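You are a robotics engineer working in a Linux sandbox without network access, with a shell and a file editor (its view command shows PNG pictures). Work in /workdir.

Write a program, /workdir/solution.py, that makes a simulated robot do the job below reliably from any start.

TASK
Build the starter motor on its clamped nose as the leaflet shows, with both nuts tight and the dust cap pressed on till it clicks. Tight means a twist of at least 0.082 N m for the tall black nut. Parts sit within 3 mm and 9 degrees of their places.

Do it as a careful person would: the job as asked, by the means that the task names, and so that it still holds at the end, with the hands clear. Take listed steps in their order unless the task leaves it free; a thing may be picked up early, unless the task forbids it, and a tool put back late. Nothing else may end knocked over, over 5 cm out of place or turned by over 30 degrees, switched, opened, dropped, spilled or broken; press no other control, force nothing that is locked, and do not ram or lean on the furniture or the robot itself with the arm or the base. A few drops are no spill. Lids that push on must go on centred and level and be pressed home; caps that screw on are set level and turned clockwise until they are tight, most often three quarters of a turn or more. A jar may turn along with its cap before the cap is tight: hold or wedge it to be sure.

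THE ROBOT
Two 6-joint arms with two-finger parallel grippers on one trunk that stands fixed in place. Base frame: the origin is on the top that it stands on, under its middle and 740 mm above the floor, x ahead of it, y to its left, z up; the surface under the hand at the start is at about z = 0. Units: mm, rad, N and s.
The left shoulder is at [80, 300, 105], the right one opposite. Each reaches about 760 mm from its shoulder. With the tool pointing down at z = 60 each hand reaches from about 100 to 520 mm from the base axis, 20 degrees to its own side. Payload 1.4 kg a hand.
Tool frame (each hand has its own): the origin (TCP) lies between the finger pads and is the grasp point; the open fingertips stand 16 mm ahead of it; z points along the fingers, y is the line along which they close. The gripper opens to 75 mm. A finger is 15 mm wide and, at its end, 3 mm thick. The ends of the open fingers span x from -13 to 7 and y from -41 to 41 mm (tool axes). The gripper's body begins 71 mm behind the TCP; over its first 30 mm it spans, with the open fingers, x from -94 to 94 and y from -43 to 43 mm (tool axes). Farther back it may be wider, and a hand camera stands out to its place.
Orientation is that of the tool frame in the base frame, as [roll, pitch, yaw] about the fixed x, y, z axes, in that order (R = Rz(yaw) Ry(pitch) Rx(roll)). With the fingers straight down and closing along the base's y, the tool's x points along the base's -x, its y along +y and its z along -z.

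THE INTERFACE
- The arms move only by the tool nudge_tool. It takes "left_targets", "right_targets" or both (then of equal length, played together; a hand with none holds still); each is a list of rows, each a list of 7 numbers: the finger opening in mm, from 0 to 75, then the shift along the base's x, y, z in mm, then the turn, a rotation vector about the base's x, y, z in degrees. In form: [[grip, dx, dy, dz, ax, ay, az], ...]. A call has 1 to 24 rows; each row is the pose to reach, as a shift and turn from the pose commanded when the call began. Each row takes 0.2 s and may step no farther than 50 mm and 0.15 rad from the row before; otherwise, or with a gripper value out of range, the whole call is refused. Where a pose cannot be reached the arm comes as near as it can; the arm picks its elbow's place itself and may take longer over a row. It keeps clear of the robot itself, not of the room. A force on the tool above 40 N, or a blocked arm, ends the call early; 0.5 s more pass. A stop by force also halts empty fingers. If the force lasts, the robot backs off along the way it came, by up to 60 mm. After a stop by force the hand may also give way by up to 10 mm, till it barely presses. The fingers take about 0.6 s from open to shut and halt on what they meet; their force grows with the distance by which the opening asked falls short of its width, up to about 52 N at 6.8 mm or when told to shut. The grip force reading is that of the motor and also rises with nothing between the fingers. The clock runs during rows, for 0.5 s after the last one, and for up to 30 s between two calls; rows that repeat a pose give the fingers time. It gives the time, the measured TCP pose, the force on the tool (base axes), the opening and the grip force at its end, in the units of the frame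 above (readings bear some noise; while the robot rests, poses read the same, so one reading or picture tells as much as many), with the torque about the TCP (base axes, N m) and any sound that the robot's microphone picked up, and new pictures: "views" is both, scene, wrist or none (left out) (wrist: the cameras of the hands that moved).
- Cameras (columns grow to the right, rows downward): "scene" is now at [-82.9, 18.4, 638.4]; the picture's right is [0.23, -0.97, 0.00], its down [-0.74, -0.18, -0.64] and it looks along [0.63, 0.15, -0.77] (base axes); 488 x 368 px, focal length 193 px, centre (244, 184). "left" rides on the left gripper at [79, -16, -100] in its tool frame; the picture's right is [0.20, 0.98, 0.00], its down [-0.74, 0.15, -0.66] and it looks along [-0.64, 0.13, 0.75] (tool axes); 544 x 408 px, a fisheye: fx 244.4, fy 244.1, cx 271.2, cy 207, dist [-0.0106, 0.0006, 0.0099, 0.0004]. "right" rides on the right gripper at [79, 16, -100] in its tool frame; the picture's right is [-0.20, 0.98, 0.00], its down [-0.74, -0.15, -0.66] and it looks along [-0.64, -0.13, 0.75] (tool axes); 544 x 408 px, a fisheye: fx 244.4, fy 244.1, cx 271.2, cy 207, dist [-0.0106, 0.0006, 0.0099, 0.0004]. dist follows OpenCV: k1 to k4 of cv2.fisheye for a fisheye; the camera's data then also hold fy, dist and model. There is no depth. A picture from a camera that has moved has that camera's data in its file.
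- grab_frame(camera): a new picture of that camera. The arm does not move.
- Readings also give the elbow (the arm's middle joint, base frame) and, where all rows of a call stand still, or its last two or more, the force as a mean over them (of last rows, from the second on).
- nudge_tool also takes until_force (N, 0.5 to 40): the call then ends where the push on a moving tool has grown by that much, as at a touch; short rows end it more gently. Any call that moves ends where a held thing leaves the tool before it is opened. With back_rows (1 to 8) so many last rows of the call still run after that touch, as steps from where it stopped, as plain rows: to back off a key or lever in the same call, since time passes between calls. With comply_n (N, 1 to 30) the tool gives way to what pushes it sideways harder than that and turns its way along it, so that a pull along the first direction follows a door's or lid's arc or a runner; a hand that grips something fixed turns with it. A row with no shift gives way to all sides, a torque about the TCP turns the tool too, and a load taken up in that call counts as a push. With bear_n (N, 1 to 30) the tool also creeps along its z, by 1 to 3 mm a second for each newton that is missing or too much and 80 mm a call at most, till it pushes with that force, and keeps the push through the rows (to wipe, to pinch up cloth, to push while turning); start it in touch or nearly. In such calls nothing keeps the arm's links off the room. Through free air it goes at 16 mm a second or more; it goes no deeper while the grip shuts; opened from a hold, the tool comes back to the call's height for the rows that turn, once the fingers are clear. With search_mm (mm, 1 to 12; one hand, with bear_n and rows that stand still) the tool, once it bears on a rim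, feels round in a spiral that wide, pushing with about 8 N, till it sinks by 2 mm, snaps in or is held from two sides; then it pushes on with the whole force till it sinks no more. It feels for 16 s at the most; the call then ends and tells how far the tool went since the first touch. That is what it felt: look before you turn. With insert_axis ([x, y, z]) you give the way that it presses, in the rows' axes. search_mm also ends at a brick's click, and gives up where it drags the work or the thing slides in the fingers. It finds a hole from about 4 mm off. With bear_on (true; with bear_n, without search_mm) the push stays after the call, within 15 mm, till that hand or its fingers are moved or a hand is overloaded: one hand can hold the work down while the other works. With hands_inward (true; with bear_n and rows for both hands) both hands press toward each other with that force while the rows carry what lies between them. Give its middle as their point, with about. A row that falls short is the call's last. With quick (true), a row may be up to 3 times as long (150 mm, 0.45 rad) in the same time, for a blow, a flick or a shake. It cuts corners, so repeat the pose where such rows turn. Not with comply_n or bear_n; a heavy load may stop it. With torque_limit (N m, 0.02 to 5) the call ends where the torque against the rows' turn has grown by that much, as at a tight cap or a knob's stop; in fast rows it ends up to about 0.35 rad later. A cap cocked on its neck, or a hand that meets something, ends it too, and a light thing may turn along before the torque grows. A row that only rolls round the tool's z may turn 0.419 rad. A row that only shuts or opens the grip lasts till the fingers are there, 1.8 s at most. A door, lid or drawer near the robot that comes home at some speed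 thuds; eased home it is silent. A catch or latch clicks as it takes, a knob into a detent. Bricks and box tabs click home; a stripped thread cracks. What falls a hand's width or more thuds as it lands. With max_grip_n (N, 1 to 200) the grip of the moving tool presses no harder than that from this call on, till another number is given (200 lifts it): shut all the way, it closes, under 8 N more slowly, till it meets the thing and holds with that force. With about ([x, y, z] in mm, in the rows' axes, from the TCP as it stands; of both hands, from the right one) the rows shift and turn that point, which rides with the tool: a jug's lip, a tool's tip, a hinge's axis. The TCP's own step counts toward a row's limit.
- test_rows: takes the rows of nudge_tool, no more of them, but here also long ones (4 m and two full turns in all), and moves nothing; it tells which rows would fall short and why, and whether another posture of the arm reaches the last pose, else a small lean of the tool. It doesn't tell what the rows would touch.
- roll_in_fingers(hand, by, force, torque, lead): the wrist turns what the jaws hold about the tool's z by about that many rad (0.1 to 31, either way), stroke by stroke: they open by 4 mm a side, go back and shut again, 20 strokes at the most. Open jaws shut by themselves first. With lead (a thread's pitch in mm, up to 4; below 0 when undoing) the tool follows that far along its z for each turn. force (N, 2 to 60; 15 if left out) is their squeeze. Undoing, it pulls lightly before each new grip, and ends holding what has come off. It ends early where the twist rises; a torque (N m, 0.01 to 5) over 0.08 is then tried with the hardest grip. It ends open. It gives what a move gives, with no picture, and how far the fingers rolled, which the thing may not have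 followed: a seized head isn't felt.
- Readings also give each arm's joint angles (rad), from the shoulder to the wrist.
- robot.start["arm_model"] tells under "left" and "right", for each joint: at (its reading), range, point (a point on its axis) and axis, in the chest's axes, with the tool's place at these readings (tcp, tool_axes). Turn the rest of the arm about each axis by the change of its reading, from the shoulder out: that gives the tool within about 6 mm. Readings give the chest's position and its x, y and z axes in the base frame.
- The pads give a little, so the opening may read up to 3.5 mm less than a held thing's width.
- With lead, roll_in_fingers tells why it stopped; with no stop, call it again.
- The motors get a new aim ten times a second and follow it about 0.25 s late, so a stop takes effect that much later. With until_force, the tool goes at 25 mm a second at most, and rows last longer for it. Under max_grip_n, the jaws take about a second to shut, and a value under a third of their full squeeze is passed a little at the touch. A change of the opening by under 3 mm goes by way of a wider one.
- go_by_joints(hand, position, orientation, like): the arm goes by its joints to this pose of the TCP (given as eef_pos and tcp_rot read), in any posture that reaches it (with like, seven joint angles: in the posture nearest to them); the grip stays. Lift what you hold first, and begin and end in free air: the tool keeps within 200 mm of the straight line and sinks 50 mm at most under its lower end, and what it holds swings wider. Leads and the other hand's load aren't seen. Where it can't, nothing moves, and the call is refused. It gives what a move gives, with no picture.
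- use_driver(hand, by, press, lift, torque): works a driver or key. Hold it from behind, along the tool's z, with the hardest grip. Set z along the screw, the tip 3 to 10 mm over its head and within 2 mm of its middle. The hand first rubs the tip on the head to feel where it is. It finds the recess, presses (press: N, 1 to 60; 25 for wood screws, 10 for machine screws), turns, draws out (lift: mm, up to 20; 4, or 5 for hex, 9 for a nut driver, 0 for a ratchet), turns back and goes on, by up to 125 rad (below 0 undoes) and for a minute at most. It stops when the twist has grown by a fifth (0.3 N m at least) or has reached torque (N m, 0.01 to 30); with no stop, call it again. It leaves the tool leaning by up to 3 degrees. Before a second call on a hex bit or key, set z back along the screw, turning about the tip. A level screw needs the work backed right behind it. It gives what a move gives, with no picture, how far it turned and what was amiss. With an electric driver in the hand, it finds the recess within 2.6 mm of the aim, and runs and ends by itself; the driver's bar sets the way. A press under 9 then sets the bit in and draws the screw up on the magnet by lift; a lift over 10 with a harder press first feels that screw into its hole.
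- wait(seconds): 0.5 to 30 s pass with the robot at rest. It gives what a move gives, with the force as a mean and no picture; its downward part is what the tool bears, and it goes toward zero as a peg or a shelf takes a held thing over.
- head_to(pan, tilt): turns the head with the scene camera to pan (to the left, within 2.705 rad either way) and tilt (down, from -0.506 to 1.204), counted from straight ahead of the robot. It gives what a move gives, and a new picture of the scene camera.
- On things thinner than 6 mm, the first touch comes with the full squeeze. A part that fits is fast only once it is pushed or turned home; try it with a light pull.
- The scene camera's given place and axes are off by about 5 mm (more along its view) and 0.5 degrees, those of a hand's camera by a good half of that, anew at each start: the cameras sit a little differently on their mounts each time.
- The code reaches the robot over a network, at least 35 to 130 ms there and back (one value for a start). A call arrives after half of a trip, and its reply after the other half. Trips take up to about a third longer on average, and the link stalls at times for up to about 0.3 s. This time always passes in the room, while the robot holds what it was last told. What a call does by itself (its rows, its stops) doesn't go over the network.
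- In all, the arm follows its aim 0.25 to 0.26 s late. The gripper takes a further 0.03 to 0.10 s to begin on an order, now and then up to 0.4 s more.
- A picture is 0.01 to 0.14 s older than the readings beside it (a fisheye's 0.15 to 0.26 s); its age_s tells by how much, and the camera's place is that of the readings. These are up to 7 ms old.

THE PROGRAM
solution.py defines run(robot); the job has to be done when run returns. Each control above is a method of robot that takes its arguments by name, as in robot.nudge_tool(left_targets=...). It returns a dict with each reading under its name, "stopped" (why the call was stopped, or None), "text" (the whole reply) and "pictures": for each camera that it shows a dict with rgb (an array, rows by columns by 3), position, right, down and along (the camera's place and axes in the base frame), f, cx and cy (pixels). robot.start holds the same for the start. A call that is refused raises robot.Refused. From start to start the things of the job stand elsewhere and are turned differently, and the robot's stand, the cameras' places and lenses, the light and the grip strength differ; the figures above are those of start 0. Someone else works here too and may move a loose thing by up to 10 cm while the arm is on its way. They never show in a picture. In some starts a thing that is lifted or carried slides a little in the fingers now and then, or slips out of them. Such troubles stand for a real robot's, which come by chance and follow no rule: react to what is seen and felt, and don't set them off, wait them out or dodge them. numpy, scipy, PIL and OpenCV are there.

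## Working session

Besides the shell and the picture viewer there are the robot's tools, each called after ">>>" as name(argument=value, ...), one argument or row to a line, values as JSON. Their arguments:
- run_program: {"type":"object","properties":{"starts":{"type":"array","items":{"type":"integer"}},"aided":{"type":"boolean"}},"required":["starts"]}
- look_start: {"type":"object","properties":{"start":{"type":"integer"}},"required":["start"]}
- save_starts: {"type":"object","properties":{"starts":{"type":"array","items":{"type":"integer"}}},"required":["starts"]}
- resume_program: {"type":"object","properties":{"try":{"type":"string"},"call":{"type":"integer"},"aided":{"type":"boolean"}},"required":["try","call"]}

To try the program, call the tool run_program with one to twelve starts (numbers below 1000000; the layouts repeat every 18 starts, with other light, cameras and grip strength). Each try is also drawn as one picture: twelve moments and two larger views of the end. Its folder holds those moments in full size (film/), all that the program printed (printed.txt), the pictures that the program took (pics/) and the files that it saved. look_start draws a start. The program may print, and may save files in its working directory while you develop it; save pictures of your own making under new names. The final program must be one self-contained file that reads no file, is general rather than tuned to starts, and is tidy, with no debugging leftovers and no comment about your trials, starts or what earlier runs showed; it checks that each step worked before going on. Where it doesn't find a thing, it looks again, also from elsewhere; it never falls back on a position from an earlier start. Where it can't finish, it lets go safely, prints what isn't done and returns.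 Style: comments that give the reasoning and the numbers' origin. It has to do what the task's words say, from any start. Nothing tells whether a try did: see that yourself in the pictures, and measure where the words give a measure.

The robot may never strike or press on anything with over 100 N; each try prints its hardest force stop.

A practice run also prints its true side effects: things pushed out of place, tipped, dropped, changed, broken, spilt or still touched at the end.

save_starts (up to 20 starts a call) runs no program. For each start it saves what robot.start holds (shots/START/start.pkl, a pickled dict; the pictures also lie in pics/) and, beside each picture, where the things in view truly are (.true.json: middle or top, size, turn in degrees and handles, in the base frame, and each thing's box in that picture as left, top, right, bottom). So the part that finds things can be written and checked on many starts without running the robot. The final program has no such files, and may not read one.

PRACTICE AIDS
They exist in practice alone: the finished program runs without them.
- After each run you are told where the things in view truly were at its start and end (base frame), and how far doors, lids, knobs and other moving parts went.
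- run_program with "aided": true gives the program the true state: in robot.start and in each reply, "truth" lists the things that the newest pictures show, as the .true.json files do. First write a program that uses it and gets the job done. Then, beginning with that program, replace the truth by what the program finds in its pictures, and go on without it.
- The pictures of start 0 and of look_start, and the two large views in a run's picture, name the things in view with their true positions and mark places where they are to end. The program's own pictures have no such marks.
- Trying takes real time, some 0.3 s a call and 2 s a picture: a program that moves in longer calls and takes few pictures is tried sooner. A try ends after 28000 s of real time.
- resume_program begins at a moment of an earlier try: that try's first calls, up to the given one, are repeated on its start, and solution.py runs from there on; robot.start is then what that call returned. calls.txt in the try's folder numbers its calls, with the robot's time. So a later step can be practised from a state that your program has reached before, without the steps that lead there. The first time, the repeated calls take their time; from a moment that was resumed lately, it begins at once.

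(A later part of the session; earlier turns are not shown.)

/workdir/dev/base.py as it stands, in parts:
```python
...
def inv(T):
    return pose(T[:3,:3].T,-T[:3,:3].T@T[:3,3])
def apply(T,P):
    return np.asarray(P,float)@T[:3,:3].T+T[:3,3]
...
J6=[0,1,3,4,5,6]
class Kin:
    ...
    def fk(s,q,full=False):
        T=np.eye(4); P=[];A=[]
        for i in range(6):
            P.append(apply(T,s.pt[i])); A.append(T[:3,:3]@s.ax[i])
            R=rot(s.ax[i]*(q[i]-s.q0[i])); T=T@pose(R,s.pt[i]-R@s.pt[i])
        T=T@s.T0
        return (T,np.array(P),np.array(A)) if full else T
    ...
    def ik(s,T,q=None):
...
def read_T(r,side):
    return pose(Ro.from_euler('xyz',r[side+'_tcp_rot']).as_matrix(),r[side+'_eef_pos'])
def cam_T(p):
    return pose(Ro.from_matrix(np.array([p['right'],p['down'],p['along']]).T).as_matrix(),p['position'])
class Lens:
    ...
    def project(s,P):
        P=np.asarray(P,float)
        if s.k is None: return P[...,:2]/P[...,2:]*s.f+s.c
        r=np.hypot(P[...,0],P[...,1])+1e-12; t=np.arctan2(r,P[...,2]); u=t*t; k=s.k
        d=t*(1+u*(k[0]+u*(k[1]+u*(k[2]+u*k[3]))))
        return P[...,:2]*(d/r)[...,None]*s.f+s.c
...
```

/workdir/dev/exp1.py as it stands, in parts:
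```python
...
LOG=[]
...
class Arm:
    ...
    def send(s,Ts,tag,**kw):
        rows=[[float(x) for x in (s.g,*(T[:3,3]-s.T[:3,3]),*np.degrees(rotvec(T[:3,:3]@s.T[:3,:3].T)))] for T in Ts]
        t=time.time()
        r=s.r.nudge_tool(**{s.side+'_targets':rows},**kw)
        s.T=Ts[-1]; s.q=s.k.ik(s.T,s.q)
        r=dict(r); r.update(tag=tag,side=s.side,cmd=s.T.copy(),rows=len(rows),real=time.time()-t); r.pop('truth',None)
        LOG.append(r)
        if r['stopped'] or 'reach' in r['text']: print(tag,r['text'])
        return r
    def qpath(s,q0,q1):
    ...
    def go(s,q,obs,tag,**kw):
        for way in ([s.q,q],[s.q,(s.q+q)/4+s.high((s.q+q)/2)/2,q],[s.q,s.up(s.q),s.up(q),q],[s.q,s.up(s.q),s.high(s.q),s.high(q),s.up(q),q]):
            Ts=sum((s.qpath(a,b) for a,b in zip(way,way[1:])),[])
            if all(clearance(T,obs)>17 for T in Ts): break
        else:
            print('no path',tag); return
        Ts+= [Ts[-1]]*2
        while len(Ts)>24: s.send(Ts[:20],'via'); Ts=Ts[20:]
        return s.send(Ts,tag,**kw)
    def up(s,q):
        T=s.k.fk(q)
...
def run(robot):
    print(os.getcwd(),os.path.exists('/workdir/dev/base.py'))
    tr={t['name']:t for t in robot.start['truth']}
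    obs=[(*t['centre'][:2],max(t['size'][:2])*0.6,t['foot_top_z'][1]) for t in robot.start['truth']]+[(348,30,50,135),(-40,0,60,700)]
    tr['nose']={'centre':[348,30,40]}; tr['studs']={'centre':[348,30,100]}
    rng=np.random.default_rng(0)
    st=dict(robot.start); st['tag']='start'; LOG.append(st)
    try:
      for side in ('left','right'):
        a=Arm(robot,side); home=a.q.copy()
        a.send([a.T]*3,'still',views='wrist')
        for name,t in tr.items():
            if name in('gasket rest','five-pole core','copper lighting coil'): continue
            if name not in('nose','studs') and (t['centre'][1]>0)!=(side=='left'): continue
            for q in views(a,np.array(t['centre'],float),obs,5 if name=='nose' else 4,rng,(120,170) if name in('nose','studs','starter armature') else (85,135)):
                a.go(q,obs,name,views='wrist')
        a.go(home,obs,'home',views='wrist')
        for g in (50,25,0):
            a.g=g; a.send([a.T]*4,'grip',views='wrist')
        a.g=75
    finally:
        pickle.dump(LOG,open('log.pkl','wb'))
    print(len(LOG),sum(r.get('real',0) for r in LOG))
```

```bash
cd /workdir; head -1 runs/003_start11/printed.txt; python3 -c "
import sys; sys.path.insert(0,'dev')
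from base import *
import pickle
np.set_printoptions(suppress=True,linewidth=200)
for s in (11,):
  L=pickle.load(open(f'runs/003_start{s}/log.pkl','rb'))
  K={x:Kin(L[0],x) for x in ('left','right')}
  for i,r in enumerate(L[1:]):
    sd=r['side']; T=read_T(r,sd); q=np.array(r[sd+'_joint angles'])[J6]; F=K[sd].fk(q)
    qc=K[sd].ik(r['cmd'],q); qr=K[sd].ik(T,q)
    print(i,sd[0],r['tag'][:8],r['rows'],round(r['real'],1),r['t'],'fk',(F[:3,3]-T[:3,3]).round(1),'cmd',(T[:3,3]-r['cmd'][:3,3]).round(1),((qr-qc)*1000).round(),r['stopped'] or '',[v for k,v in r.items() if 'reach' in k])
" | cut -c1-260 | head -60
```

```text
/workdir/runs/003_start11 True
0 l still 3 1.7 1.1 fk [ 0.1  0.2 -0.1] cmd [ 0.  -0.2  0. ] [ 1.  0. -0. -0.  0.  1.]  []
1 l large bl 21 5.8 6.0 fk [-0.2  0.3  0.1] cmd [ 0.4  1.8 -0.2] [-3. -3.  2.  2.  6.  6.]  []
2 l large bl 5 2.3 7.6 fk [ 0.2 -0.1  0.2] cmd [-0.3  0.1  0.4] [ 3. -1. -1.  2.  2.  3.]  []
3 l large bl 8 2.3 9.2 fk [-0.2  0.   0.3] cmd [-7.7  9.5 -1.9] [ -33.   73.  -46.  124. -104. -294.]  ["row 5 (row 5: the arm would meet the robot's body; short by 6.0 mm and 0.14 rad)"]
4 l via 20 3.7 14.0 fk [-0.1  0.3 -0.1] cmd [-8.2  8.7 -2.4] [ -33. -151.   66.  -95.  -80. -339.]  []
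5 l large bl 5 2.7 15.6 fk [-0.1 -0.2 -0. ] cmd [-8.8 10.  -1.7] [  -8. -182.   78.  -95.  -53. -350.]  []
6 l via 20 4.0 20.2 fk [-0.1 -0.   0.2] cmd [-7.5  9.9 -2.2] [ -28.   85.  -87.  178.  -16. -288.]  []
7 l green st 5 2.6 21.8 fk [-0.2 -0.1 -0. ] cmd [-7.6 10.8 -2.7] [ -34.   86.  -84.  175.  -19. -293.]  []
8 l green st 6 2.5 23.6 fk [0.1 0.  0.3] cmd [-8.1 10.2 -2.9] [ -68.   82.  -76.  163. -107. -327.]  []
9 l green st 12 2.9 26.6 fk [-0.5  0.2 -0.1] cmd [-7.7  9.  -2.1] [-155.  -56.   22.  -17. -242. -352.]  []
10 l green st 9 2.6 29.0 fk [0.2 0.3 0.3] cmd [-6.9  8.1 -3.1] [ -92. -137.  115. -180.  -99. -394.]  []
11 l via 20 3.4 33.8 fk [-0.1 -0.3  0.3] cmd [-6.5 10.7 -0.8] [ -15.   79. -112.  186.  -20. -269.]  []
12 l black ma 8 2.8 36.0 fk [ 0.   0.3 -0.5] cmd [-7.6 11.2 -2.2] [   9.   53.  -89.  181.   81. -272.]  []
13 l black ma 10 3.0 38.5 fk [0.3 0.2 0.4] cmd [-8.  10.2 -2.9] [ -32.   32.  -94.  215. -103. -273.]  []
14 l black ma 17 5.1 42.6 fk [ 0.2 -0.2  0.3] cmd [-8.5  8.3 -2.3] [ -65.  -47.  107. -127. -157. -263.]  []
15 l black ma 6 2.6 44.4 fk [ 0.1 -0.1  0.2] cmd [-6.5  9.3 -1.3] [ -58.  -95.  173. -203. -102. -261.]  []
16 l via 20 3.4 48.6 fk [0.3 0.5 0.1] cmd [22.8 16.6 -1.4] [-118.  115. -104.   61.  -18.  185.]  ['row 17 (row 17: joint 4 at its end (1 is at the shoulder); short by 8.0 mm and 0.14 rad)']
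17 l brown br 16 2.5 50.0 fk [-0.2  0.1  0.3] cmd [70.5 54.4 95. ] [-248.  246. -643.  420.  190. 1135.]  ['row 4 (row 4: joint 4 at its end (1 is at the shoulder); short by 6.0 mm and 0.14 rad)']
18 l brown br 5 2.3 51.6 fk [0.3 0.2 0.2] cmd [70.2 55.6 94.6] [-343.  230. -616.  572.   97.  970.]  []
19 l brown br 9 3.1 54.0 fk [-0.2  0.4 -0.3] cmd [69.2 53.9 95.1] [-444.  268. -602.  631.  -79.  877.]  []
20 l brown br 6 2.6 55.8 fk [0.1 0.4 0. ] cmd [69.4 54.8 94.7] [-531.  130. -482.  545. -268.  924.]  []
21 l studs 18 3.6 58.9 fk [-0.6  0.1  0. ] cmd [ 44.4 112.5 141.1] [-359.  204. -881.  834.  340. 1567.]  ['row 7 (row 7: joint 4 at its end (1 is at the shoulder); short by 7.0 mm and 0.035 rad)']
22 l studs 5 1.6 59.8 fk [-0.2 -0.2 -0.3] cmd [-55.9  85.2 140.3] [-214. -166. -371.  537.  174. 1422.]  ['row 1 (row 1: joint 4 at its end (1 is at the shoulder); short by 33.0 mm and 0.122 rad)']
23 l studs 7 1.9 60.6 fk [-0.1  0.2 -0.1] cmd [ 18.7 134.1 148.3] [-614.   48. -724.  850. -484.  812.]  ['row 1 (row 1: joint 4 at its end (1 is at the shoulder); short by 15.0 mm and 0.087 rad)']
24 l studs 12 1.6 61.4 fk [-0.   0.1  0.1] cmd [  3.2  52.  149.2] [-339.  138. -755.  599. -457. -178.]  ['row 1 (row 1: joint 4 at its end (1 is at the shoulder); short by 11.0 mm and 0.105 rad)']
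25 l home 9 1.6 62.2 fk [ 0.2 -0.3 -0.1] cmd [ -47.  -166.4  184.6] [ 327. -309. -293.   96. -191.  848.]  ['row 1 (row 1: joint 4 at its end (1 is at the shoulder); short by 30.0 mm and 0.122 rad)']
26 l grip 4 1.8 63.8 fk [ 0.  -0.2  0.2] cmd [ -47.2 -166.3  184.4] [ 327. -314. -285.   90. -191.  847.]  []
27 l grip 4 1.6 65.3 fk [ 0.1 -0.1  0.1] cmd [ -47.3 -166.4  184.5] [ 327. -314. -285.   91. -191.  848.]  []
28 l grip 4 1.9 66.9 fk [ 0.1 -0.1  0. ] cmd [ -47.3 -166.4  184.6] [ 327. -314. -286.   92. -191.  848.]  []
29 r still 3 1.8 68.1 fk [-0.2  0.1 -0.4] cmd [ 0.   0.  -0.1] [ 0. -0.  0. -0.  0. -0.]  []
30 r starter  17 3.5 70.9 fk [-0.4  0.2 -0.3] cmd [ 54.6 -38.1  79.9] [-192.   69. -424.  395.  -58.  -89.]  ['row 11 (row 11: the arm would meet the other arm; short by 28.0 mm and 0.052 rad)']
31 r starter  4 1.6 71.8 fk [0.1 0.2 0. ] cmd [ 67.3 -13.9  49.8] [-234.  100. -352.  223.  -88.   59.]  ['row 1 (row 1: the arm would meet the other arm; short by 19.0 mm and 0.105 rad)']
32 r starter  13 1.9 72.5 fk [-0.2 -0.1  0.1] cmd [106.6 -45.9  97.4] [-428.  -85. -324.  202.   67. 1320.]  ['row 1 (row 1: the arm would meet the other arm; short by 6.0 mm and 0.14 rad)']
33 r via 20 0.9 73.7 fk [ 0.1 -0.3  0.2] cmd [-107.2   47.   -70.7] [411.  93. 109. 143. 294.  22.]  ['row 1 (row 1: the arm would meet the other arm; short by 30.0 mm and 0.0 rad)']
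34 r carbon b 18 2.5 76.0 fk [ 0.1 -0.   0.3] cmd [-119.9  116.5   58.7] [ 240.  -74. -211.  424. -481. -459.]  ['row 9 (row 9: joint 4 at its end (1 is at the shoulder); short by 16.0 mm and 0.122 rad)']
35 r carbon b 5 2.3 77.7 fk [-0.1  0.2 -0.2] cmd [-120.5  116.3   56.2] [ 292.   86. -441.  775. -400. -259.]  []
36 r carbon b 12 3.6 80.7 fk [0.1 0.3 0.1] cmd [-104.9  112.5   58. ] [ 474.  144. -485.  806.  210. -218.]  []
37 r carbon b 10 3.9 83.3 fk [ 0.  -0.1 -0.4] cmd [-117.6  115.5   56.6] [ 613. -200.  -12.  262.  500. -196.]  []
38 r red thru 15 3.1 85.0 fk [ 0.2  0.  -0.3] cmd [-72.7  95.6  47.1] [  282.    76.  -294.   366.  -458. -1370.]  ['row 5 (row 5: joint 4 at its end (1 is at the shoulder); short by 5.0 mm and 0.087 rad)']
39 r red thru 7 2.8 86.6 fk [-0.  -0.1 -0.1] cmd [-24.   77.9  40.6] [  313.   259.  -515.   552.   -69. -1234.] stopped in row 5 (right hand): the force on the tool passed its limit at 40 N (the readings are from after the stop); the commanded pose is now the
40 r red thru 7 3.0 88.6 fk [0.3 0.1 0.2] cmd [-29.8  78.2  40.7] [  355.   176.  -431.   581.   145. -1251.]  []
41 r red thru 13 3.3 90.2 fk [-0.1 -0.2 -0.5] cmd [ 2.4 60.3  2.8] [ 426.  -93.  -28. -169.  641. -339.]  ['row 5 (row 5: joint 6 at its end (1 is at the shoulder); short by 6.0 mm and 0.14 rad)']
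42 r via 20 1.7 91.8 fk [ 0.  -0.1 -0.3] cmd [ 95.  113.3  -3.6] [  -17.   725.  -789.   323.  -494. -2992.]  ['row 4 (row 4: joint 4 at its end (1 is at the shoulder); short by 7.0 mm and 0.122 rad)']
43 r alloy en 6 2.5 93.5 fk [-0.3 -0.2  0.1] cmd [ 95.  112.6  -4.1] [  -99.   646.  -571.  -119.  -560. -3122.]  []
44 r alloy en 19 3.0 95.3 fk [-0.1 -0.2 -0.5] cmd [ 88.  130.5  51.6] [  392.  1162. -1501.  1168.   355. -1519.]  ['row 6 (row 6: joint 4 at its end (1 is at the shoulder); short by 12.0 mm and 0.07 rad)']
45 r alloy en 4 2.3 96.8 fk [-0.1  0.7  0.1] cmd [ 86.8 131.1  48.8] [  145.  1328. -1390.   977.    75. -1561.]  []
46 r alloy en 9 2.1 97.8 fk [-0.2  0.6  0.1] cmd [ 98.6 116.4  44.1] [  161.   769. -1013.   626.   374. -1011.]  ['row 2 (row 2: joint 4 at its end (1 is at the shoulder); short by 2.0 mm and 0.07 rad)']
47 r small bl 21 1.8 98.6 fk [-0.1  0.4  0.3] cmd [-160.5  222.7   49.9] [ 726.  275. -605.  818. -525. 3459.]  ['row 1 (row 1: joint 4 at its end (1 is at the shoulder); short by 11.0 mm and 0.105 rad)']
48 r small bl 7 1.8 99.5 fk [ 0.1 -0.2  0.1] cmd [-161.3  220.9   41.5] [  667.   283.  -619.   916.  -524. -2162.]  ['row 1 (row 1: joint 4 at its end (1 is at the shoulder); short by 2.0 mm and 0.122 rad)']
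49 r small bl 12 2.1 100.5 fk [0.  0.4 0. ] cmd [-121.9  160.6   38.2] [  790.   546.  -992.  1308.   439. -1393.]  ['row 2 (row 2: joint 6 at its end (1 is at the shoulder); short by 2.0 mm and 0.052 rad)']
50 r small bl 5 1.8 101.3 fk [-0.1  0.2 -0.3] cmd [-129.   163.7   56.7] [  818.   268.  -641.   831.   526. -1033.]  ['row 1 (row 1: joint 6 at its end (1 is at the shoulder); short by 8.0 mm and 0.122 rad)']
51 r via 20 0.9 102.3 fk [0.3 0.2 0.3] cmd [-86.4 232.6  33.4] [ 770.  166. -378.  185. -380. 2959.]  ['row 2 (row 2: joint 4 at its end (1 is at the shoulder); short by 11.0 mm and 0.14 rad)']
52 r steel st 6 1.8 103.3 fk [ 0.2  0.3 -0.1] cmd [-72.4 254.9  45.6] [ 775.  157. -453.  103. -520. 2614.]  ['row 2 (row 2: joint 4 at its end (1 is at the shoulder); short by 8.0 mm and 0.122 rad)']
53 r steel st 17 2.1 104.5 fk [-0.   0.  -0.4] cmd [-120.8  217.8   32.3] [  788.   435.  -698.   842.   -95. -2104.]  ['row 3 (row 3: joint 6 at its end (1 is at the shoulder); short by 5.0 mm and 0.122 rad)']
54 r steel st 5 2.3 106.1 fk [ 0.3  0.2 -0.1] cmd [-121.7  219.    32.9] [ 1000.   397.  -609.   884.   213. -1927.]  []
55 r steel st 17 2.0 107.0 fk [ 0.1  0.  -0.2] cmd [-96.1 134.4  27.9] [ 842.  -90.   -3.  -49.  669. -217.]  ['row 1 (row 1: joint 6 at its end (1 is at the shoulder); short by 2.0 mm and 0.087 rad)']
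56 r via 20 2.9 109.7 fk [ 0.1  0.2 -0.3] cmd [-128.9  235.9   -0.2] [1018.   -9.   52.  217.  -60. 4066.]  ['row 5 (row 5: joint 4 at its end (1 is at the shoulder); short by 7.0 mm and 0.087 rad)']
57 r orange d 12 2.4 110.6 fk [-0.1  0.4 -0. ] cmd [-112.   311.    56.7] [1154.  -72. -101.  170. -393. 3013.]  ['row 2 (row 2: joint 4 at its end (1 is at the shoulder); short by 8.0 mm and 0.14 rad)']
58 r orange d 6 3.3 112.4 fk [ 0.1  0.  -0.2] cmd [-114.   310.6   55.1] [1288.  211. -365.  474.  -92. 3232.]  []
59 r orange d 22 3.1 113.9 fk [ 0.1 -0.2  0.3] cmd [-138.7  257.5   49.6] [ 1174.   134.  -304.   540.   528. -1060.]  ['row 4 (row 4: joint 6 at its end (1 is at the shoulder); short by 2.0 mm and 0.052 rad)']
```

```bash
cd /workdir; grep -h -o "stopped in.*" runs/003_start*/printed.txt; python3 - <<'EOF'
s=open('dev/exp1.py').read()
s=s.replace("""        if r['stopped'] or 'reach' in r['text']: print(tag,r['text'])
        return r""","""        s.bad=bool(r['stopped'] or 'reach' in r['text'])
        if s.bad:
            print(tag,r['stopped'],[v for k,v in r.items() if 'reach' in k])
            w=s.r.wait(seconds=2); s.T=read_T(w,s.side); s.q=s.k.ik(s.T,np.array(w[s.side+'_joint angles'])[J6])
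        return r""")
s=s.replace("""        while len(Ts)>24: s.send(Ts[:20],'via'); Ts=Ts[20:]""","""        while len(Ts)>24:
            s.send(Ts[:20],'via'); Ts=Ts[20:]
            if s.bad: return""")
s=s.replace("(-40,0,60,700)]","(-40,0,60,700),(60,300,65,200),(60,-300,65,200)]")
s=s.replace("""        a.send([a.T]*3,'still',views='wrist')
""","""        a.send([a.T]*3,'still',views='wrist')
        if side=='left':
            def sh(d,tag):
                T=a.T.copy(); T[:3,3]+=d; a.send([T],tag)
            def wt(x):
                t=time.time(); r=dict(robot.wait(seconds=x)); r.update(tag='wait',side=side,cmd=a.T.copy(),rows=0,real=time.time()-t); LOG.append(r)
            sh([-20,-20,-25],'step')
            for x in (.5,.5,1,1,2,4): wt(x)
            for i in range(4): sh([.5,0,0],'x+.5')
            for i in range(4): sh([0,.5,0],'y+.5')
            wt(3)
            for i in range(4): sh([0,0,.5],'z+.5')
            for i in range(3): sh([-1,-1,0],'xy-1')
            wt(3)
""")
open('dev/exp1.py','w').write(s)
EOF
cat dev/base.py dev/exp1.py > solution.py
```

```text
stopped in row 5 (right hand): the force on the tool passed its limit at 40 N (the readings are from after the stop); the commanded pose is now the measured one
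stopped in row 8 (right hand): the force on the tool passed its limit at 46 N (the readings are from after the stop); the commanded pose is now the measured one
```

>>> run_program(
  starts=[11,3,0,7],
  aided=true,
)

```text
start 11: the program ran to its end; ended at 228 s after 91 calls; force stops 0; side effects: none; picture: runs/004_start11/film.png
truly, at the start (base frame, mm): large black bearing middle [139.0, 169.0, 5.0], turned 48.0 degrees; green starter gasket middle [281.0, 284.0, 12.0], turned -69.0 degrees; starter armature middle [186.0, -13.0, 54.0], turned 102.0 degrees; black magnet can middle [461.0, 163.0, 25.0], turned 106.0 degrees; brown brush plate middle [252.0, 124.0, 5.0], turned -177.0 degrees; carbon brush middle [350.0, 268.0, 8.0], turned 21.0 degrees; carbon brush middle [238.0, -308.0, 8.0], turned -79.0 degrees; carbon brush middle [471.0, -218.0, 8.0], turned 47.0 degrees; red thrust washer middle [324.0, -108.0, 15.0], turned -93.0 degrees; alloy end cover middle [198.0, -147.0, 14.0], turned -24.0 degrees; small blue bearing middle [392.0, -183.0, 5.0], turned 87.0 degrees; steel stud washer middle [322.0, -152.0, 15.0], turned -93.0 degrees; steel stud washer middle [319.0, -196.0, 15.0], turned -93.0 degrees; tall black nut middle [407.0, -228.0, 6.0], turned -32.0 degrees; tall black nut middle [612.0, -248.0, 6.0], turned -166.0 degrees; orange dust cap middle [366.0, -315.0, 7.0], turned -91.0 degrees
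truly, at the end (base frame, mm): large black bearing middle [139.0, 169.0, 5.0], turned 48.0 degrees; green starter gasket middle [281.0, 284.0, 12.0], turned -69.0 degrees; starter armature middle [186.0, -13.0, 54.0], turned 102.0 degrees; black magnet can middle [461.0, 163.0, 25.0], turned 106.0 degrees; brown brush plate middle [252.0, 124.0, 5.0], turned -177.0 degrees; carbon brush middle [350.0, 268.0, 8.0], turned 21.0 degrees; carbon brush middle [238.0, -308.0, 8.0], turned -79.0 degrees; carbon brush middle [471.0, -218.0, 8.0], turned 47.0 degrees; red thrust washer middle [324.0, -108.0, 15.0], turned -93.0 degrees; alloy end cover middle [198.0, -147.0, 14.0], turned -24.0 degrees; small blue bearing middle [392.0, -183.0, 5.0], turned 87.0 degrees; steel stud washer middle [322.0, -152.0, 15.0], turned -93.0 degrees; steel stud washer middle [319.0, -196.0, 15.0], turned -93.0 degrees; tall black nut middle [407.0, -228.0, 6.0], turned -32.0 degrees; tall black nut middle [612.0, -248.0, 6.0], turned -166.0 degrees; orange dust cap middle [366.0, -315.0, 7.0], turned -91.0 degrees
/workdir/runs/004_start11 True
92 273.81279134750366

start 3: the program ran to its end; ended at 204 s after 81 calls; force stops 0; side effects: none; picture: runs/004_start3/film.png
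truly, at the start (base frame, mm): large black bearing middle [492.0, -8.0, 5.0], turned -117.0 degrees; green starter gasket middle [220.0, 289.0, 12.0], turned -110.0 degrees; starter armature middle [282.0, -57.0, 54.0], turned -28.0 degrees; black magnet can middle [194.0, 184.0, 25.0], turned 105.0 degrees; brown brush plate middle [396.0, 288.0, 5.0], turned -164.0 degrees; carbon brush middle [340.0, -281.0, 8.0], turned -113.0 degrees; carbon brush middle [281.0, -162.0, 8.0], turned 57.0 degrees; carbon brush middle [297.0, 110.0, 8.0], turned 111.0 degrees; red thrust washer middle [394.0, -89.0, 15.0], turned -123.0 degrees; alloy end cover middle [135.0, -51.0, 14.0], turned -51.0 degrees; small blue bearing middle [487.0, -92.0, 5.0], turned 79.0 degrees; steel stud washer middle [370.0, -127.0, 15.0], turned -123.0 degrees; steel stud washer middle [347.0, -164.0, 15.0], turned -123.0 degrees; tall black nut middle [500.0, 127.0, 6.0], turned 24.0 degrees; tall black nut middle [550.0, -218.0, 6.0], turned 106.0 degrees; orange dust cap middle [227.0, -158.0, 7.0], turned -86.0 degrees
truly, at the end (base frame, mm): large black bearing middle [492.0, -8.0, 5.0], turned -117.0 degrees; green starter gasket middle [220.0, 289.0, 12.0], turned -110.0 degrees; starter armature middle [282.0, -57.0, 54.0], turned -28.0 degrees; black magnet can middle [194.0, 184.0, 25.0], turned 105.0 degrees; brown brush plate middle [396.0, 288.0, 5.0], turned -164.0 degrees; carbon brush middle [340.0, -281.0, 8.0], turned -113.0 degrees; carbon brush middle [281.0, -162.0, 8.0], turned 57.0 degrees; carbon brush middle [297.0, 110.0, 8.0], turned 111.0 degrees; red thrust washer middle [394.0, -89.0, 15.0], turned -123.0 degrees; alloy end cover middle [135.0, -51.0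, 14.0], turned -51.0 degrees; small blue bearing middle [487.0, -92.0, 5.0], turned 79.0 degrees; steel stud washer middle [370.0, -127.0, 15.0], turned -123.0 degrees; steel stud washer middle [347.0, -164.0, 15.0], turned -123.0 degrees; tall black nut middle [500.0, 127.0, 6.0], turned 24.0 degrees; tall black nut middle [550.0, -218.0, 6.0], turned 106.0 degrees; orange dust cap middle [227.0, -158.0, 7.0], turned -86.0 degrees
/workdir/runs/004_start3 True
82 244.4759542942047

start 0: the program ran to its end; ended at 238 s after 89 calls; force stops 0; side effects: none; picture: runs/004_start0/film.png
truly, at the start (base frame, mm): large black bearing middle [139.0, 47.0, 5.0], turned 107.0 degrees; green starter gasket middle [299.0, 285.0, 12.0], turned -53.0 degrees; starter armature middle [449.0, 260.0, 54.0], turned -116.0 degrees; black magnet can middle [179.0, 196.0, 25.0], turned -141.0 degrees; brown brush plate middle [285.0, 155.0, 5.0], turned -111.0 degrees; carbon brush middle [530.0, -155.0, 8.0], turned -92.0 degrees; carbon brush middle [506.0, -309.0, 8.0], turned -94.0 degrees; alloy end cover middle [383.0, -115.0, 14.0], turned 37.0 degrees; small blue bearing middle [459.0, -254.0, 5.0], turned 140.0 degrees; steel stud washer middle [258.0, -92.0, 15.0], turned -62.0 degrees; steel stud washer middle [278.0, -131.0, 15.0], turned -62.0 degrees; tall black nut middle [404.0, 111.0, 6.0], turned -113.0 degrees; tall black nut middle [594.0, -311.0, 6.0], turned -128.0 degrees; orange dust cap middle [303.0, -259.0, 7.0], turned -56.0 degrees; armature holder middle [378.0, 185.0, 16.0], turned -90.0 degrees; gasket rest middle [299.0, 285.0, 6.0], turned -53.0 degrees
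truly, at the end (base frame, mm): large black bearing middle [139.0, 47.0, 5.0], turned 107.0 degrees; green starter gasket middle [299.0, 285.0, 12.0], turned -53.0 degrees; starter armature middle [449.0, 260.0, 54.0], turned -116.0 degrees; black magnet can middle [179.0, 196.0, 25.0], turned -141.0 degrees; brown brush plate middle [285.0, 155.0, 5.0], turned -111.0 degrees; carbon brush middle [530.0, -155.0, 8.0], turned -92.0 degrees; carbon brush middle [505.0, -383.0, 8.0], turned -92.0 degrees; carbon brush middle [512.0, -218.0, 8.0], turned 7.0 degrees; alloy end cover middle [383.0, -115.0, 14.0], turned 37.0 degrees; small blue bearing middle [459.0, -254.0, 5.0], turned 140.0 degrees; steel stud washer middle [258.0, -92.0, 15.0], turned -62.0 degrees; steel stud washer middle [278.0, -131.0, 15.0], turned -62.0 degrees; tall black nut middle [404.0, 111.0, 6.0], turned -113.0 degrees; orange dust cap middle [303.0, -259.0, 7.0], turned -56.0 degrees; armature holder middle [378.0, 185.0, 16.0], turned -90.0 degrees; gasket rest middle [299.0, 285.0, 6.0], turned -53.0 degrees
/workdir/runs/004_start0 True
90 285.76706290245056

start 7: the program ran to its end; ended at 197 s after 80 calls; force stops 0; side effects: none; picture: runs/004_start7/film.png
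truly, at the start (base frame, mm): large black bearing middle [240.0, 158.0, 5.0], turned -173.0 degrees; green starter gasket middle [248.0, 273.0, 12.0], turned -89.0 degrees; starter armature middle [480.0, 83.0, 54.0], turned 150.0 degrees; black magnet can middle [444.0, 292.0, 25.0], turned -163.0 degrees; brown brush plate middle [478.0, 191.0, 5.0], turned -79.0 degrees; carbon brush middle [420.0, -195.0, 8.0], turned 133.0 degrees; carbon brush middle [596.0, -242.0, 8.0], turned 106.0 degrees; carbon brush middle [410.0, 13.0, 8.0], turned 166.0 degrees; carbon brush middle [264.0, 102.0, 8.0], turned 81.0 degrees; red thrust washer middle [258.0, -144.0, 15.0], turned -85.0 degrees; alloy end cover middle [424.0, -121.0, 14.0], turned -88.0 degrees; steel stud washer middle [262.0, -188.0, 15.0], turned -85.0 degrees; steel stud washer middle [266.0, -231.0, 15.0], turned -85.0 degrees; tall black nut middle [478.0, -78.0, 6.0], turned -31.0 degrees; tall black nut middle [447.0, 4.0, 6.0], turned 148.0 degrees; orange dust cap middle [495.0, -26.0, 7.0], turned 169.0 degrees
truly, at the end (base frame, mm): large black bearing middle [240.0, 158.0, 5.0], turned -173.0 degrees; green starter gasket middle [248.0, 273.0, 12.0], turned -89.0 degrees; starter armature middle [480.0, 83.0, 54.0], turned 150.0 degrees; black magnet can middle [444.0, 292.0, 25.0], turned -163.0 degrees; brown brush plate middle [478.0, 191.0, 5.0], turned -79.0 degrees; carbon brush middle [420.0, -195.0, 8.0], turned 133.0 degrees; carbon brush middle [596.0, -242.0, 8.0], turned 106.0 degrees; carbon brush middle [410.0, 13.0, 8.0], turned 166.0 degrees; carbon brush middle [264.0, 102.0, 8.0], turned 81.0 degrees; red thrust washer middle [258.0, -144.0, 15.0], turned -85.0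 degrees; alloy end cover middle [424.0, -121.0, 14.0], turned -88.0 degrees; small blue bearing middle [622.0, -194.0, 5.0], turned -13.0 degrees; steel stud washer middle [262.0, -188.0, 15.0], turned -85.0 degrees; steel stud washer middle [266.0, -231.0, 15.0], turned -85.0 degrees; tall black nut middle [478.0, -78.0, 6.0], turned -31.0 degrees; tall black nut middle [447.0, 4.0, 6.0], turned 148.0 degrees
/workdir/runs/004_start7 True
81 249.1083278656006
```

```bash
cd /workdir; python3 -c "
import sys; sys.path.insert(0,'dev')
from base import *
import pickle
np.set_printoptions(suppress=True,linewidth=200)
for s in (11,0):
  L=pickle.load(open(f'runs/004_start{s}/log.pkl','rb'))
  K={x:Kin(L[0],x) for x in ('left','right')}
  for i,r in enumerate(L[1:(36 if s==11 else 10)]):
    sd=r['side']; T=read_T(r,sd); q=np.array(r[sd+'_joint angles'])[J6]
    qc=K[sd].ik(r['cmd'],q); qr=K[sd].ik(T,q)
    print(i,r['tag'][:6],r['rows'],round(r['real'],1),r['t'],(T[:3,3]-r['cmd'][:3,3]).round(1),((qr-qc)*1000).round().astype(int),r[sd+'_wrist_force'])
"
```

```text
0 still 3 1.9 1.1 [ 0.  -0.2  0. ] [1 0 0 0 0 1] [-0.5, 0.3, 0.8]
1 step 1 0.7 1.9 [ 0.4  0.6 -0.2] [-1  3 -4  2  0 -5] [5.2, -1.2, 1.4]
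2 wait 0 0.9 3.0 [ 0.1  0.5 -0.4] [-1  4 -3  3  0 -5] [5.2, -0.4, 1.7]
3 wait 0 0.9 4.0 [ 0.1  0.5 -0.4] [-1  4 -3  3  0 -5] [4.8, -0.6, 0.6]
4 wait 0 1.2 5.6 [ 0.   0.5 -0.4] [-1  4 -3  3  0 -5] [3.4, 0.4, 1.4]
5 wait 0 1.7 7.2 [ 0.   0.5 -0.4] [-1  4 -3  3  0 -5] [3.6, -0.2, 0.2]
6 wait 0 1.8 9.8 [ 0.   0.5 -0.3] [-1  4 -3  4  0 -5] [3.2, -0.4, 0.6]
7 wait 0 3.5 14.6 [-0.1  0.5 -0.3] [-1  3 -3  3  0 -5] [2.8, -0.2, 0.5]
8 x+.5 1 0.9 15.3 [-0.6  0.5 -0.3] [-1  1  0  3  0 -5] [2.0, 0.6, -0.7]
9 x+.5 1 0.7 16.1 [-0.9  0.6 -0.4] [-1  0  2  2  0 -5] [0.7, 0.1, -0.2]
10 x+.5 1 0.7 16.9 [-1.4  0.6 -0.4] [-1 -2  5  1  0 -5] [0.5, 0.3, -0.1]
11 x+.5 1 0.6 17.6 [-1.   0.6 -0.1] [-1 -2  4  1  0 -5] [-3.9, -0.2, -1.8]
12 y+.5 1 0.8 18.4 [-0.8  0.1  0.2] [ 0 -2  2  1 -1 -4] [-4.4, -0.5, -1.5]
13 y+.5 1 0.8 19.1 [-0.7 -0.4  0.2] [ 1 -2  2  1 -1 -3] [-4.1, 0.4, -1.0]
14 y+.5 1 0.7 19.9 [-0.2  0.1  0.4] [ 0 -2  1  0 -1 -2] [-5.0, 0.2, -1.6]
15 y+.5 1 0.9 20.6 [-0.1 -0.4  0.4] [ 1 -1  0  0 -1 -1] [-4.1, 0.1, -0.7]
16 wait 0 2.8 24.2 [ 0.  -0.4  0.5] [ 1 -1 -1  1 -1 -1] [-3.0, -0.3, -1.0]
17 z+.5 1 0.7 25.0 [0.  0.1 0.1] [-1 -2  2 -2 -1 -1] [-2.9, -0.6, -1.3]
18 z+.5 1 1.0 25.7 [ 0.1  0.1 -0.4] [-1 -2  3 -4 -1 -1] [-3.1, -0.5, -0.9]
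19 z+.5 1 0.8 26.5 [ 0.3 -0.3  0. ] [ 0 -2  2 -3 -1  0] [-3.2, -0.1, -1.2]
20 z+.5 1 0.9 27.3 [ 0.3 -0.3 -0.5] [ 0 -2  4 -5 -1  0] [-3.8, -0.3, -1.7]
21 xy-1 1 0.8 28.0 [ 1.1 -0.2 -0.5] [ 0  2 -1 -4 -1 -2] [1.9, -0.2, 0.2]
22 xy-1 1 0.7 28.8 [ 0.4  0.  -1. ] [ 0  2  2 -3  0 -3] [5.6, 0.0, 1.9]
23 xy-1 1 0.8 29.6 [ 1.1  0.4 -0.8] [-1  4 -3 -2 -1 -5] [4.8, -0.3, 0.9]
24 wait 0 2.8 33.1 [ 0.9  0.3 -0.8] [-1  5 -3 -1  0 -5] [3.6, 0.2, 0.9]
25 large  22 10.1 39.4 [0.5 0.8 0.6] [-1  2 -4  6  2  5] [1.0, -1.3, 0.8]
26 large  7 3.1 41.4 [ 1.   0.5 -1. ] [ 1 -3  4 -8  8 11] [-1.3, 2.0, -0.5]
27 via 20 4.9 46.1 [-0.7 -0.4  0.7] [ 0  2 -5  4 -5 -3] [1.0, -2.0, 1.9]
28 large  6 2.5 47.9 [-0.6  0.  -0.4] [ 0  1  1  0 -3 -2] [0.2, -0.2, 1.6]
29 green  19 5.6 52.3 [0.5 0.7 0.1] [-2  4 -4  3  2  2] [3.3, -1.2, 1.6]
30 green  16 4.2 56.2 [-0.8 -1.  -0.6] [ 1  0  2  1 -4 -1] [1.7, -0.3, 0.8]
31 green  7 2.4 58.2 [-0.7 -1.   0.1] [-1  5 -9 14 -8 -1] [2.4, 0.6, 1.7]
32 green  7 2.8 60.2 [-0.  -0.8 -1.3] [ 0  2  2 -5 -5 -5] [-2.2, 3.2, -0.9]
33 via 20 3.7 65.2 [-0.6  0.5  0.8] [ 0 -2 -2  4  4 10] [-3.1, 0.6, 1.0]
34 black  6 3.2 66.9 [-0.1  1.   0.1] [-1 -2  0  2  5  5] [3.1, -1.1, 1.1]
0 still 3 2.1 1.2 [ 0.  -0.1  0.1] [0 0 0 0 0 0] [0.4, 0.3, -0.4]
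1 step 1 0.8 2.0 [0.5 0.6 0. ] [-1  5 -6  4  1 -5] [5.3, 0.1, 0.8]
2 wait 0 0.7 3.1 [-0.1  0.6 -0.4] [-1  3 -2  3  1 -5] [3.9, -0.2, 2.3]
3 wait 0 1.0 4.2 [-0.1  0.6 -0.4] [-1  3 -2  3  1 -5] [3.3, -0.3, 1.0]
4 wait 0 1.1 5.8 [-0.2  0.7 -0.4] [-1  3 -2  3  1 -5] [3.2, -0.5, 0.1]
5 wait 0 1.7 7.4 [-0.2  0.7 -0.4] [-1  3 -2  3  1 -5] [3.3, 0.3, 1.0]
6 wait 0 2.4 10.0 [-0.2  0.7 -0.4] [-1  3 -2  3  1 -5] [2.2, 0.5, 0.1]
7 wait 0 3.8 14.6 [-0.3  0.7 -0.3] [-1  3 -2  3  1 -5] [2.1, -0.5, 0.3]
8 x+.5 1 1.0 15.4 [-0.8  0.7 -0.3] [-1  1  1  2  1 -5] [1.6, -0.1, 0.0]
```

```bash
cd /workdir; cat > dev/util.py <<'EOF'
import sys; sys.path.insert(0,'/workdir/dev')
from base import *
import pickle, json
np.set_printoptions(suppress=True,linewidth=200)
def load(run):
    L=pickle.load(open(f'/workdir/runs/{run}/log.pkl','rb')); V=[]
    for r in L[1:]:
        p=r.get('pictures',{}).get(r['side'])
        if p: V.append(dict(tag=r['tag'],side=r['side'],img=np.ascontiguousarray(p['rgb'][...,::-1]),L=Lens(p),C=cam_T(p),T=read_T(r,r['side']),q=np.array(r[r['side']+'_joint angles'])[J6],r=r))
    return L,V
def grid(ims,n):
    h=max(i.shape[0] for i in ims); w=max(i.shape[1] for i in ims)
    ims=[cv2.copyMakeBorder(i,0,h-i.shape[0],0,w-i.shape[1],0) for i in ims]
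    ims=ims+[np.zeros_like(ims[0])]*(-len(ims)%n)
    return np.vstack([np.hstack(ims[i:i+n]) for i in range(0,len(ims),n)])
def look(img,L,C,tgt,half,px=380,gamma=0.7):
    d=np.asarray(tgt,float)-C[:3,3]; D=np.linalg.norm(d); z=d/D; x=np.cross(z,[0,0,1.]); x/=np.linalg.norm(x); y=np.cross(z,x)
    a=(np.arange(px)-(px-1)/2)*2*half/px
    P=np.asarray(tgt)+a[None,:,None]*x+a[:,None,None]*y
    uv=L.project(apply(inv(C),P)).astype(np.float32)
    o=cv2.remap(img,uv[...,0],uv[...,1],cv2.INTER_CUBIC)
    o=(255*(o/255.)**gamma).astype(np.uint8)
    def pr(Q):
        Q=np.asarray(Q,float)-C[:3,3]
        return np.stack([Q@x,Q@y],-1)/(Q@z)[...,None]*D*px/2/half+(px-1)/2
    return o,pr
def truth(s):
    return json.load(open(f'/workdir/shots/{s}/pics/000_scene.true.json'))['things']
EOF
python3 -c "
import sys; sys.path.insert(0,'dev')
from util import *
ims=[]
for s in (0,7):
  L,V=load(f'004_start{s}')
  tr={t['name']:t for t in truth(s)}
  for i,v in enumerate(V):
    if v['tag'] in('nose','studs') and (s==0 or v['side']=='left') and len(ims)<12:
        o,_=look(v['img'],v['L'],v['C'],[348,30,65],85,420); cv2.putText(o,f'{s}:{i}',(5,20),0,.6,(0,255,255),1); ims.append(o)
cv2.imwrite('tmp/a.png',grid(ims,4))
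"
```

```text
(no output)
```

View /workdir/tmp/a.png

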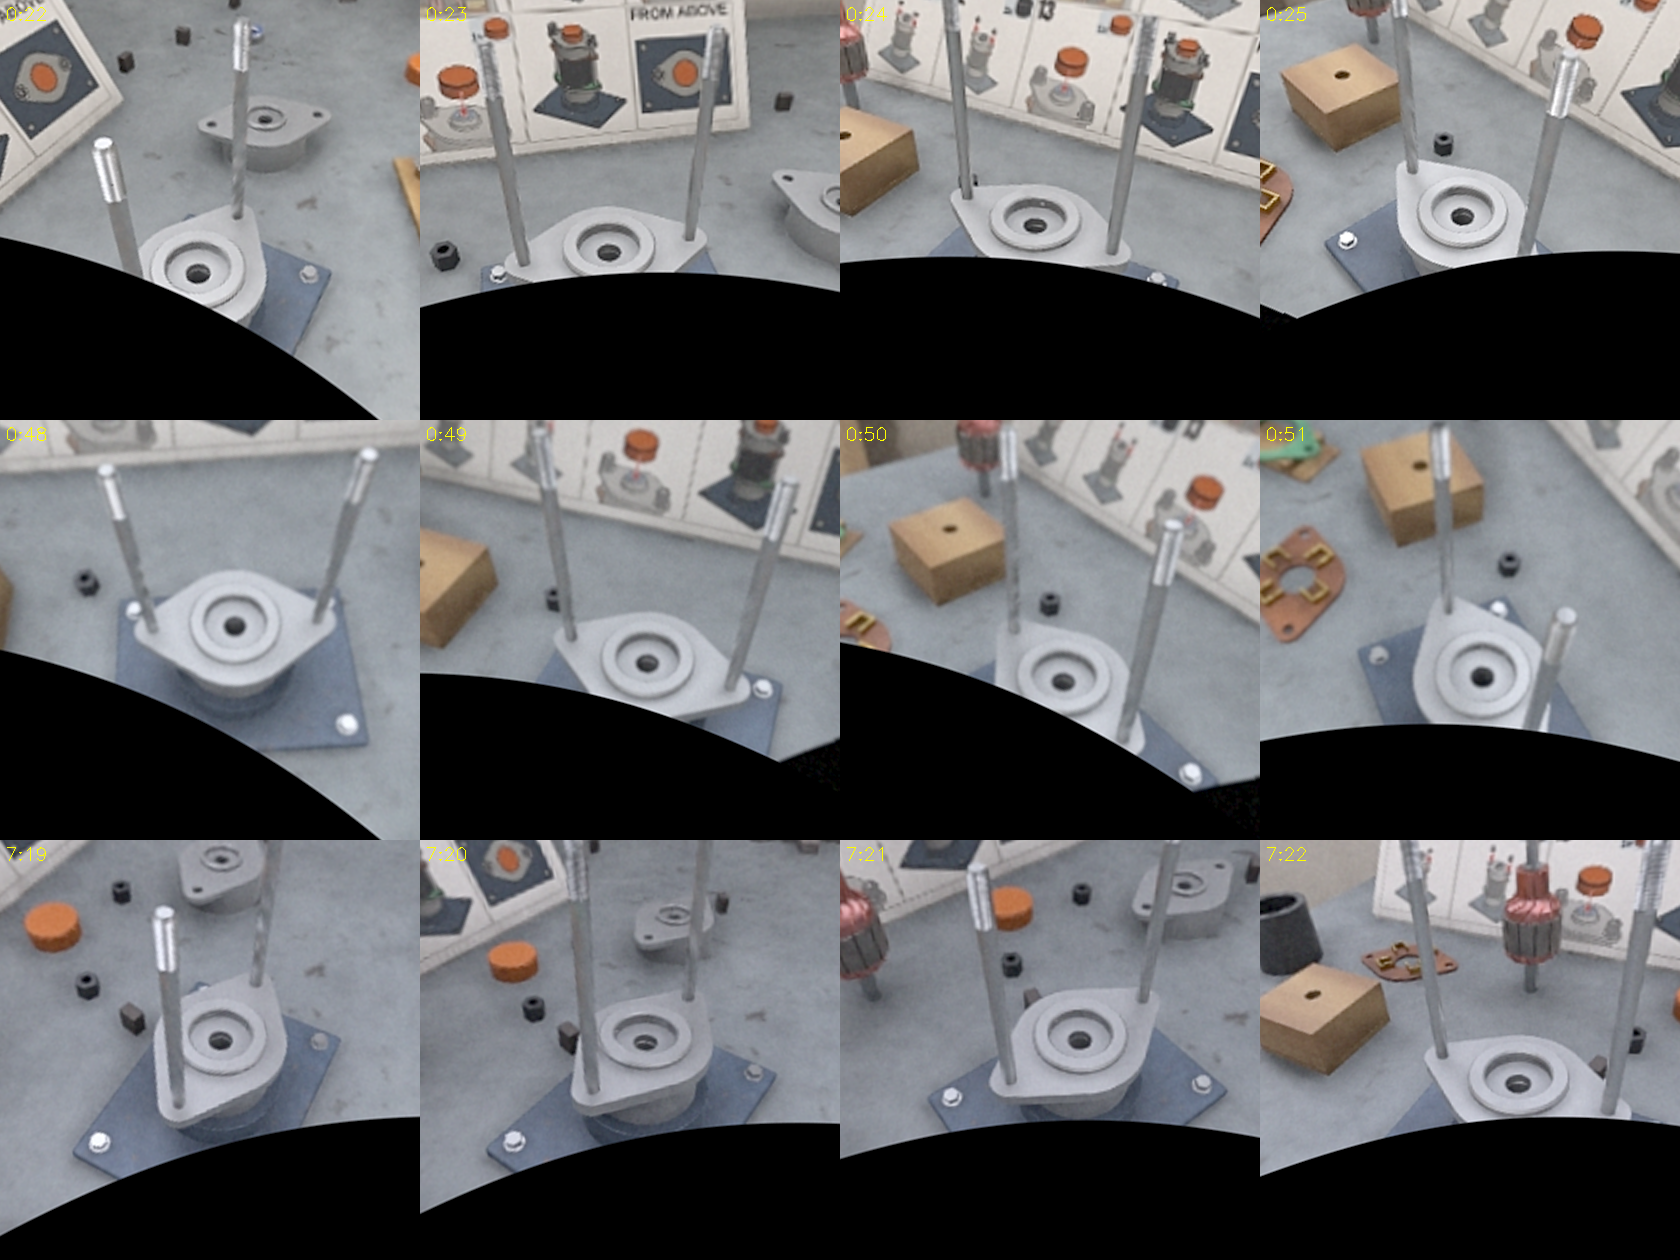

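```bash
cd /workdir; python3 -c "
import sys; sys.path.insert(0,'dev')
from util import *
by={}
for s in (0,7,11,3):
  L,V=load(f'004_start{s}')
  tr={t['name']:t for t in L[0]['truth']}
  for i,v in enumerate(V):
    if v['tag'] in tr:
        t=tr[v['tag']]
        o,_=look(v['img'],v['L'],v['C'],t['centre'],max(t['size'])*0.5+7,280); cv2.putText(o,f'{s}:{i}',(5,20),0,.6,(0,255,255),1)
        sc=(o.max(2)<8).mean()*600+np.linalg.norm(v['C'][:3,3]-t['centre'])+(25 if (s,v['side']) in((11,'left'),(0,'right')) else 0)
        by.setdefault(v['tag'],[]).append((sc,o))
ims=[]
for k,l in by.items():
    l.sort(key=lambda x:x[0]); n={'armature holder':1,'orange dust cap':1,'brown brush plate':4,'starter armature':3,'alloy end cover':3,'tall black nut':3,'carbon brush':3}.get(k,2)
    ims+=[x[1] for x in l[:n]]
cv2.imwrite('tmp/a.png',grid(ims,6))
"
```

```text
(no output)
```

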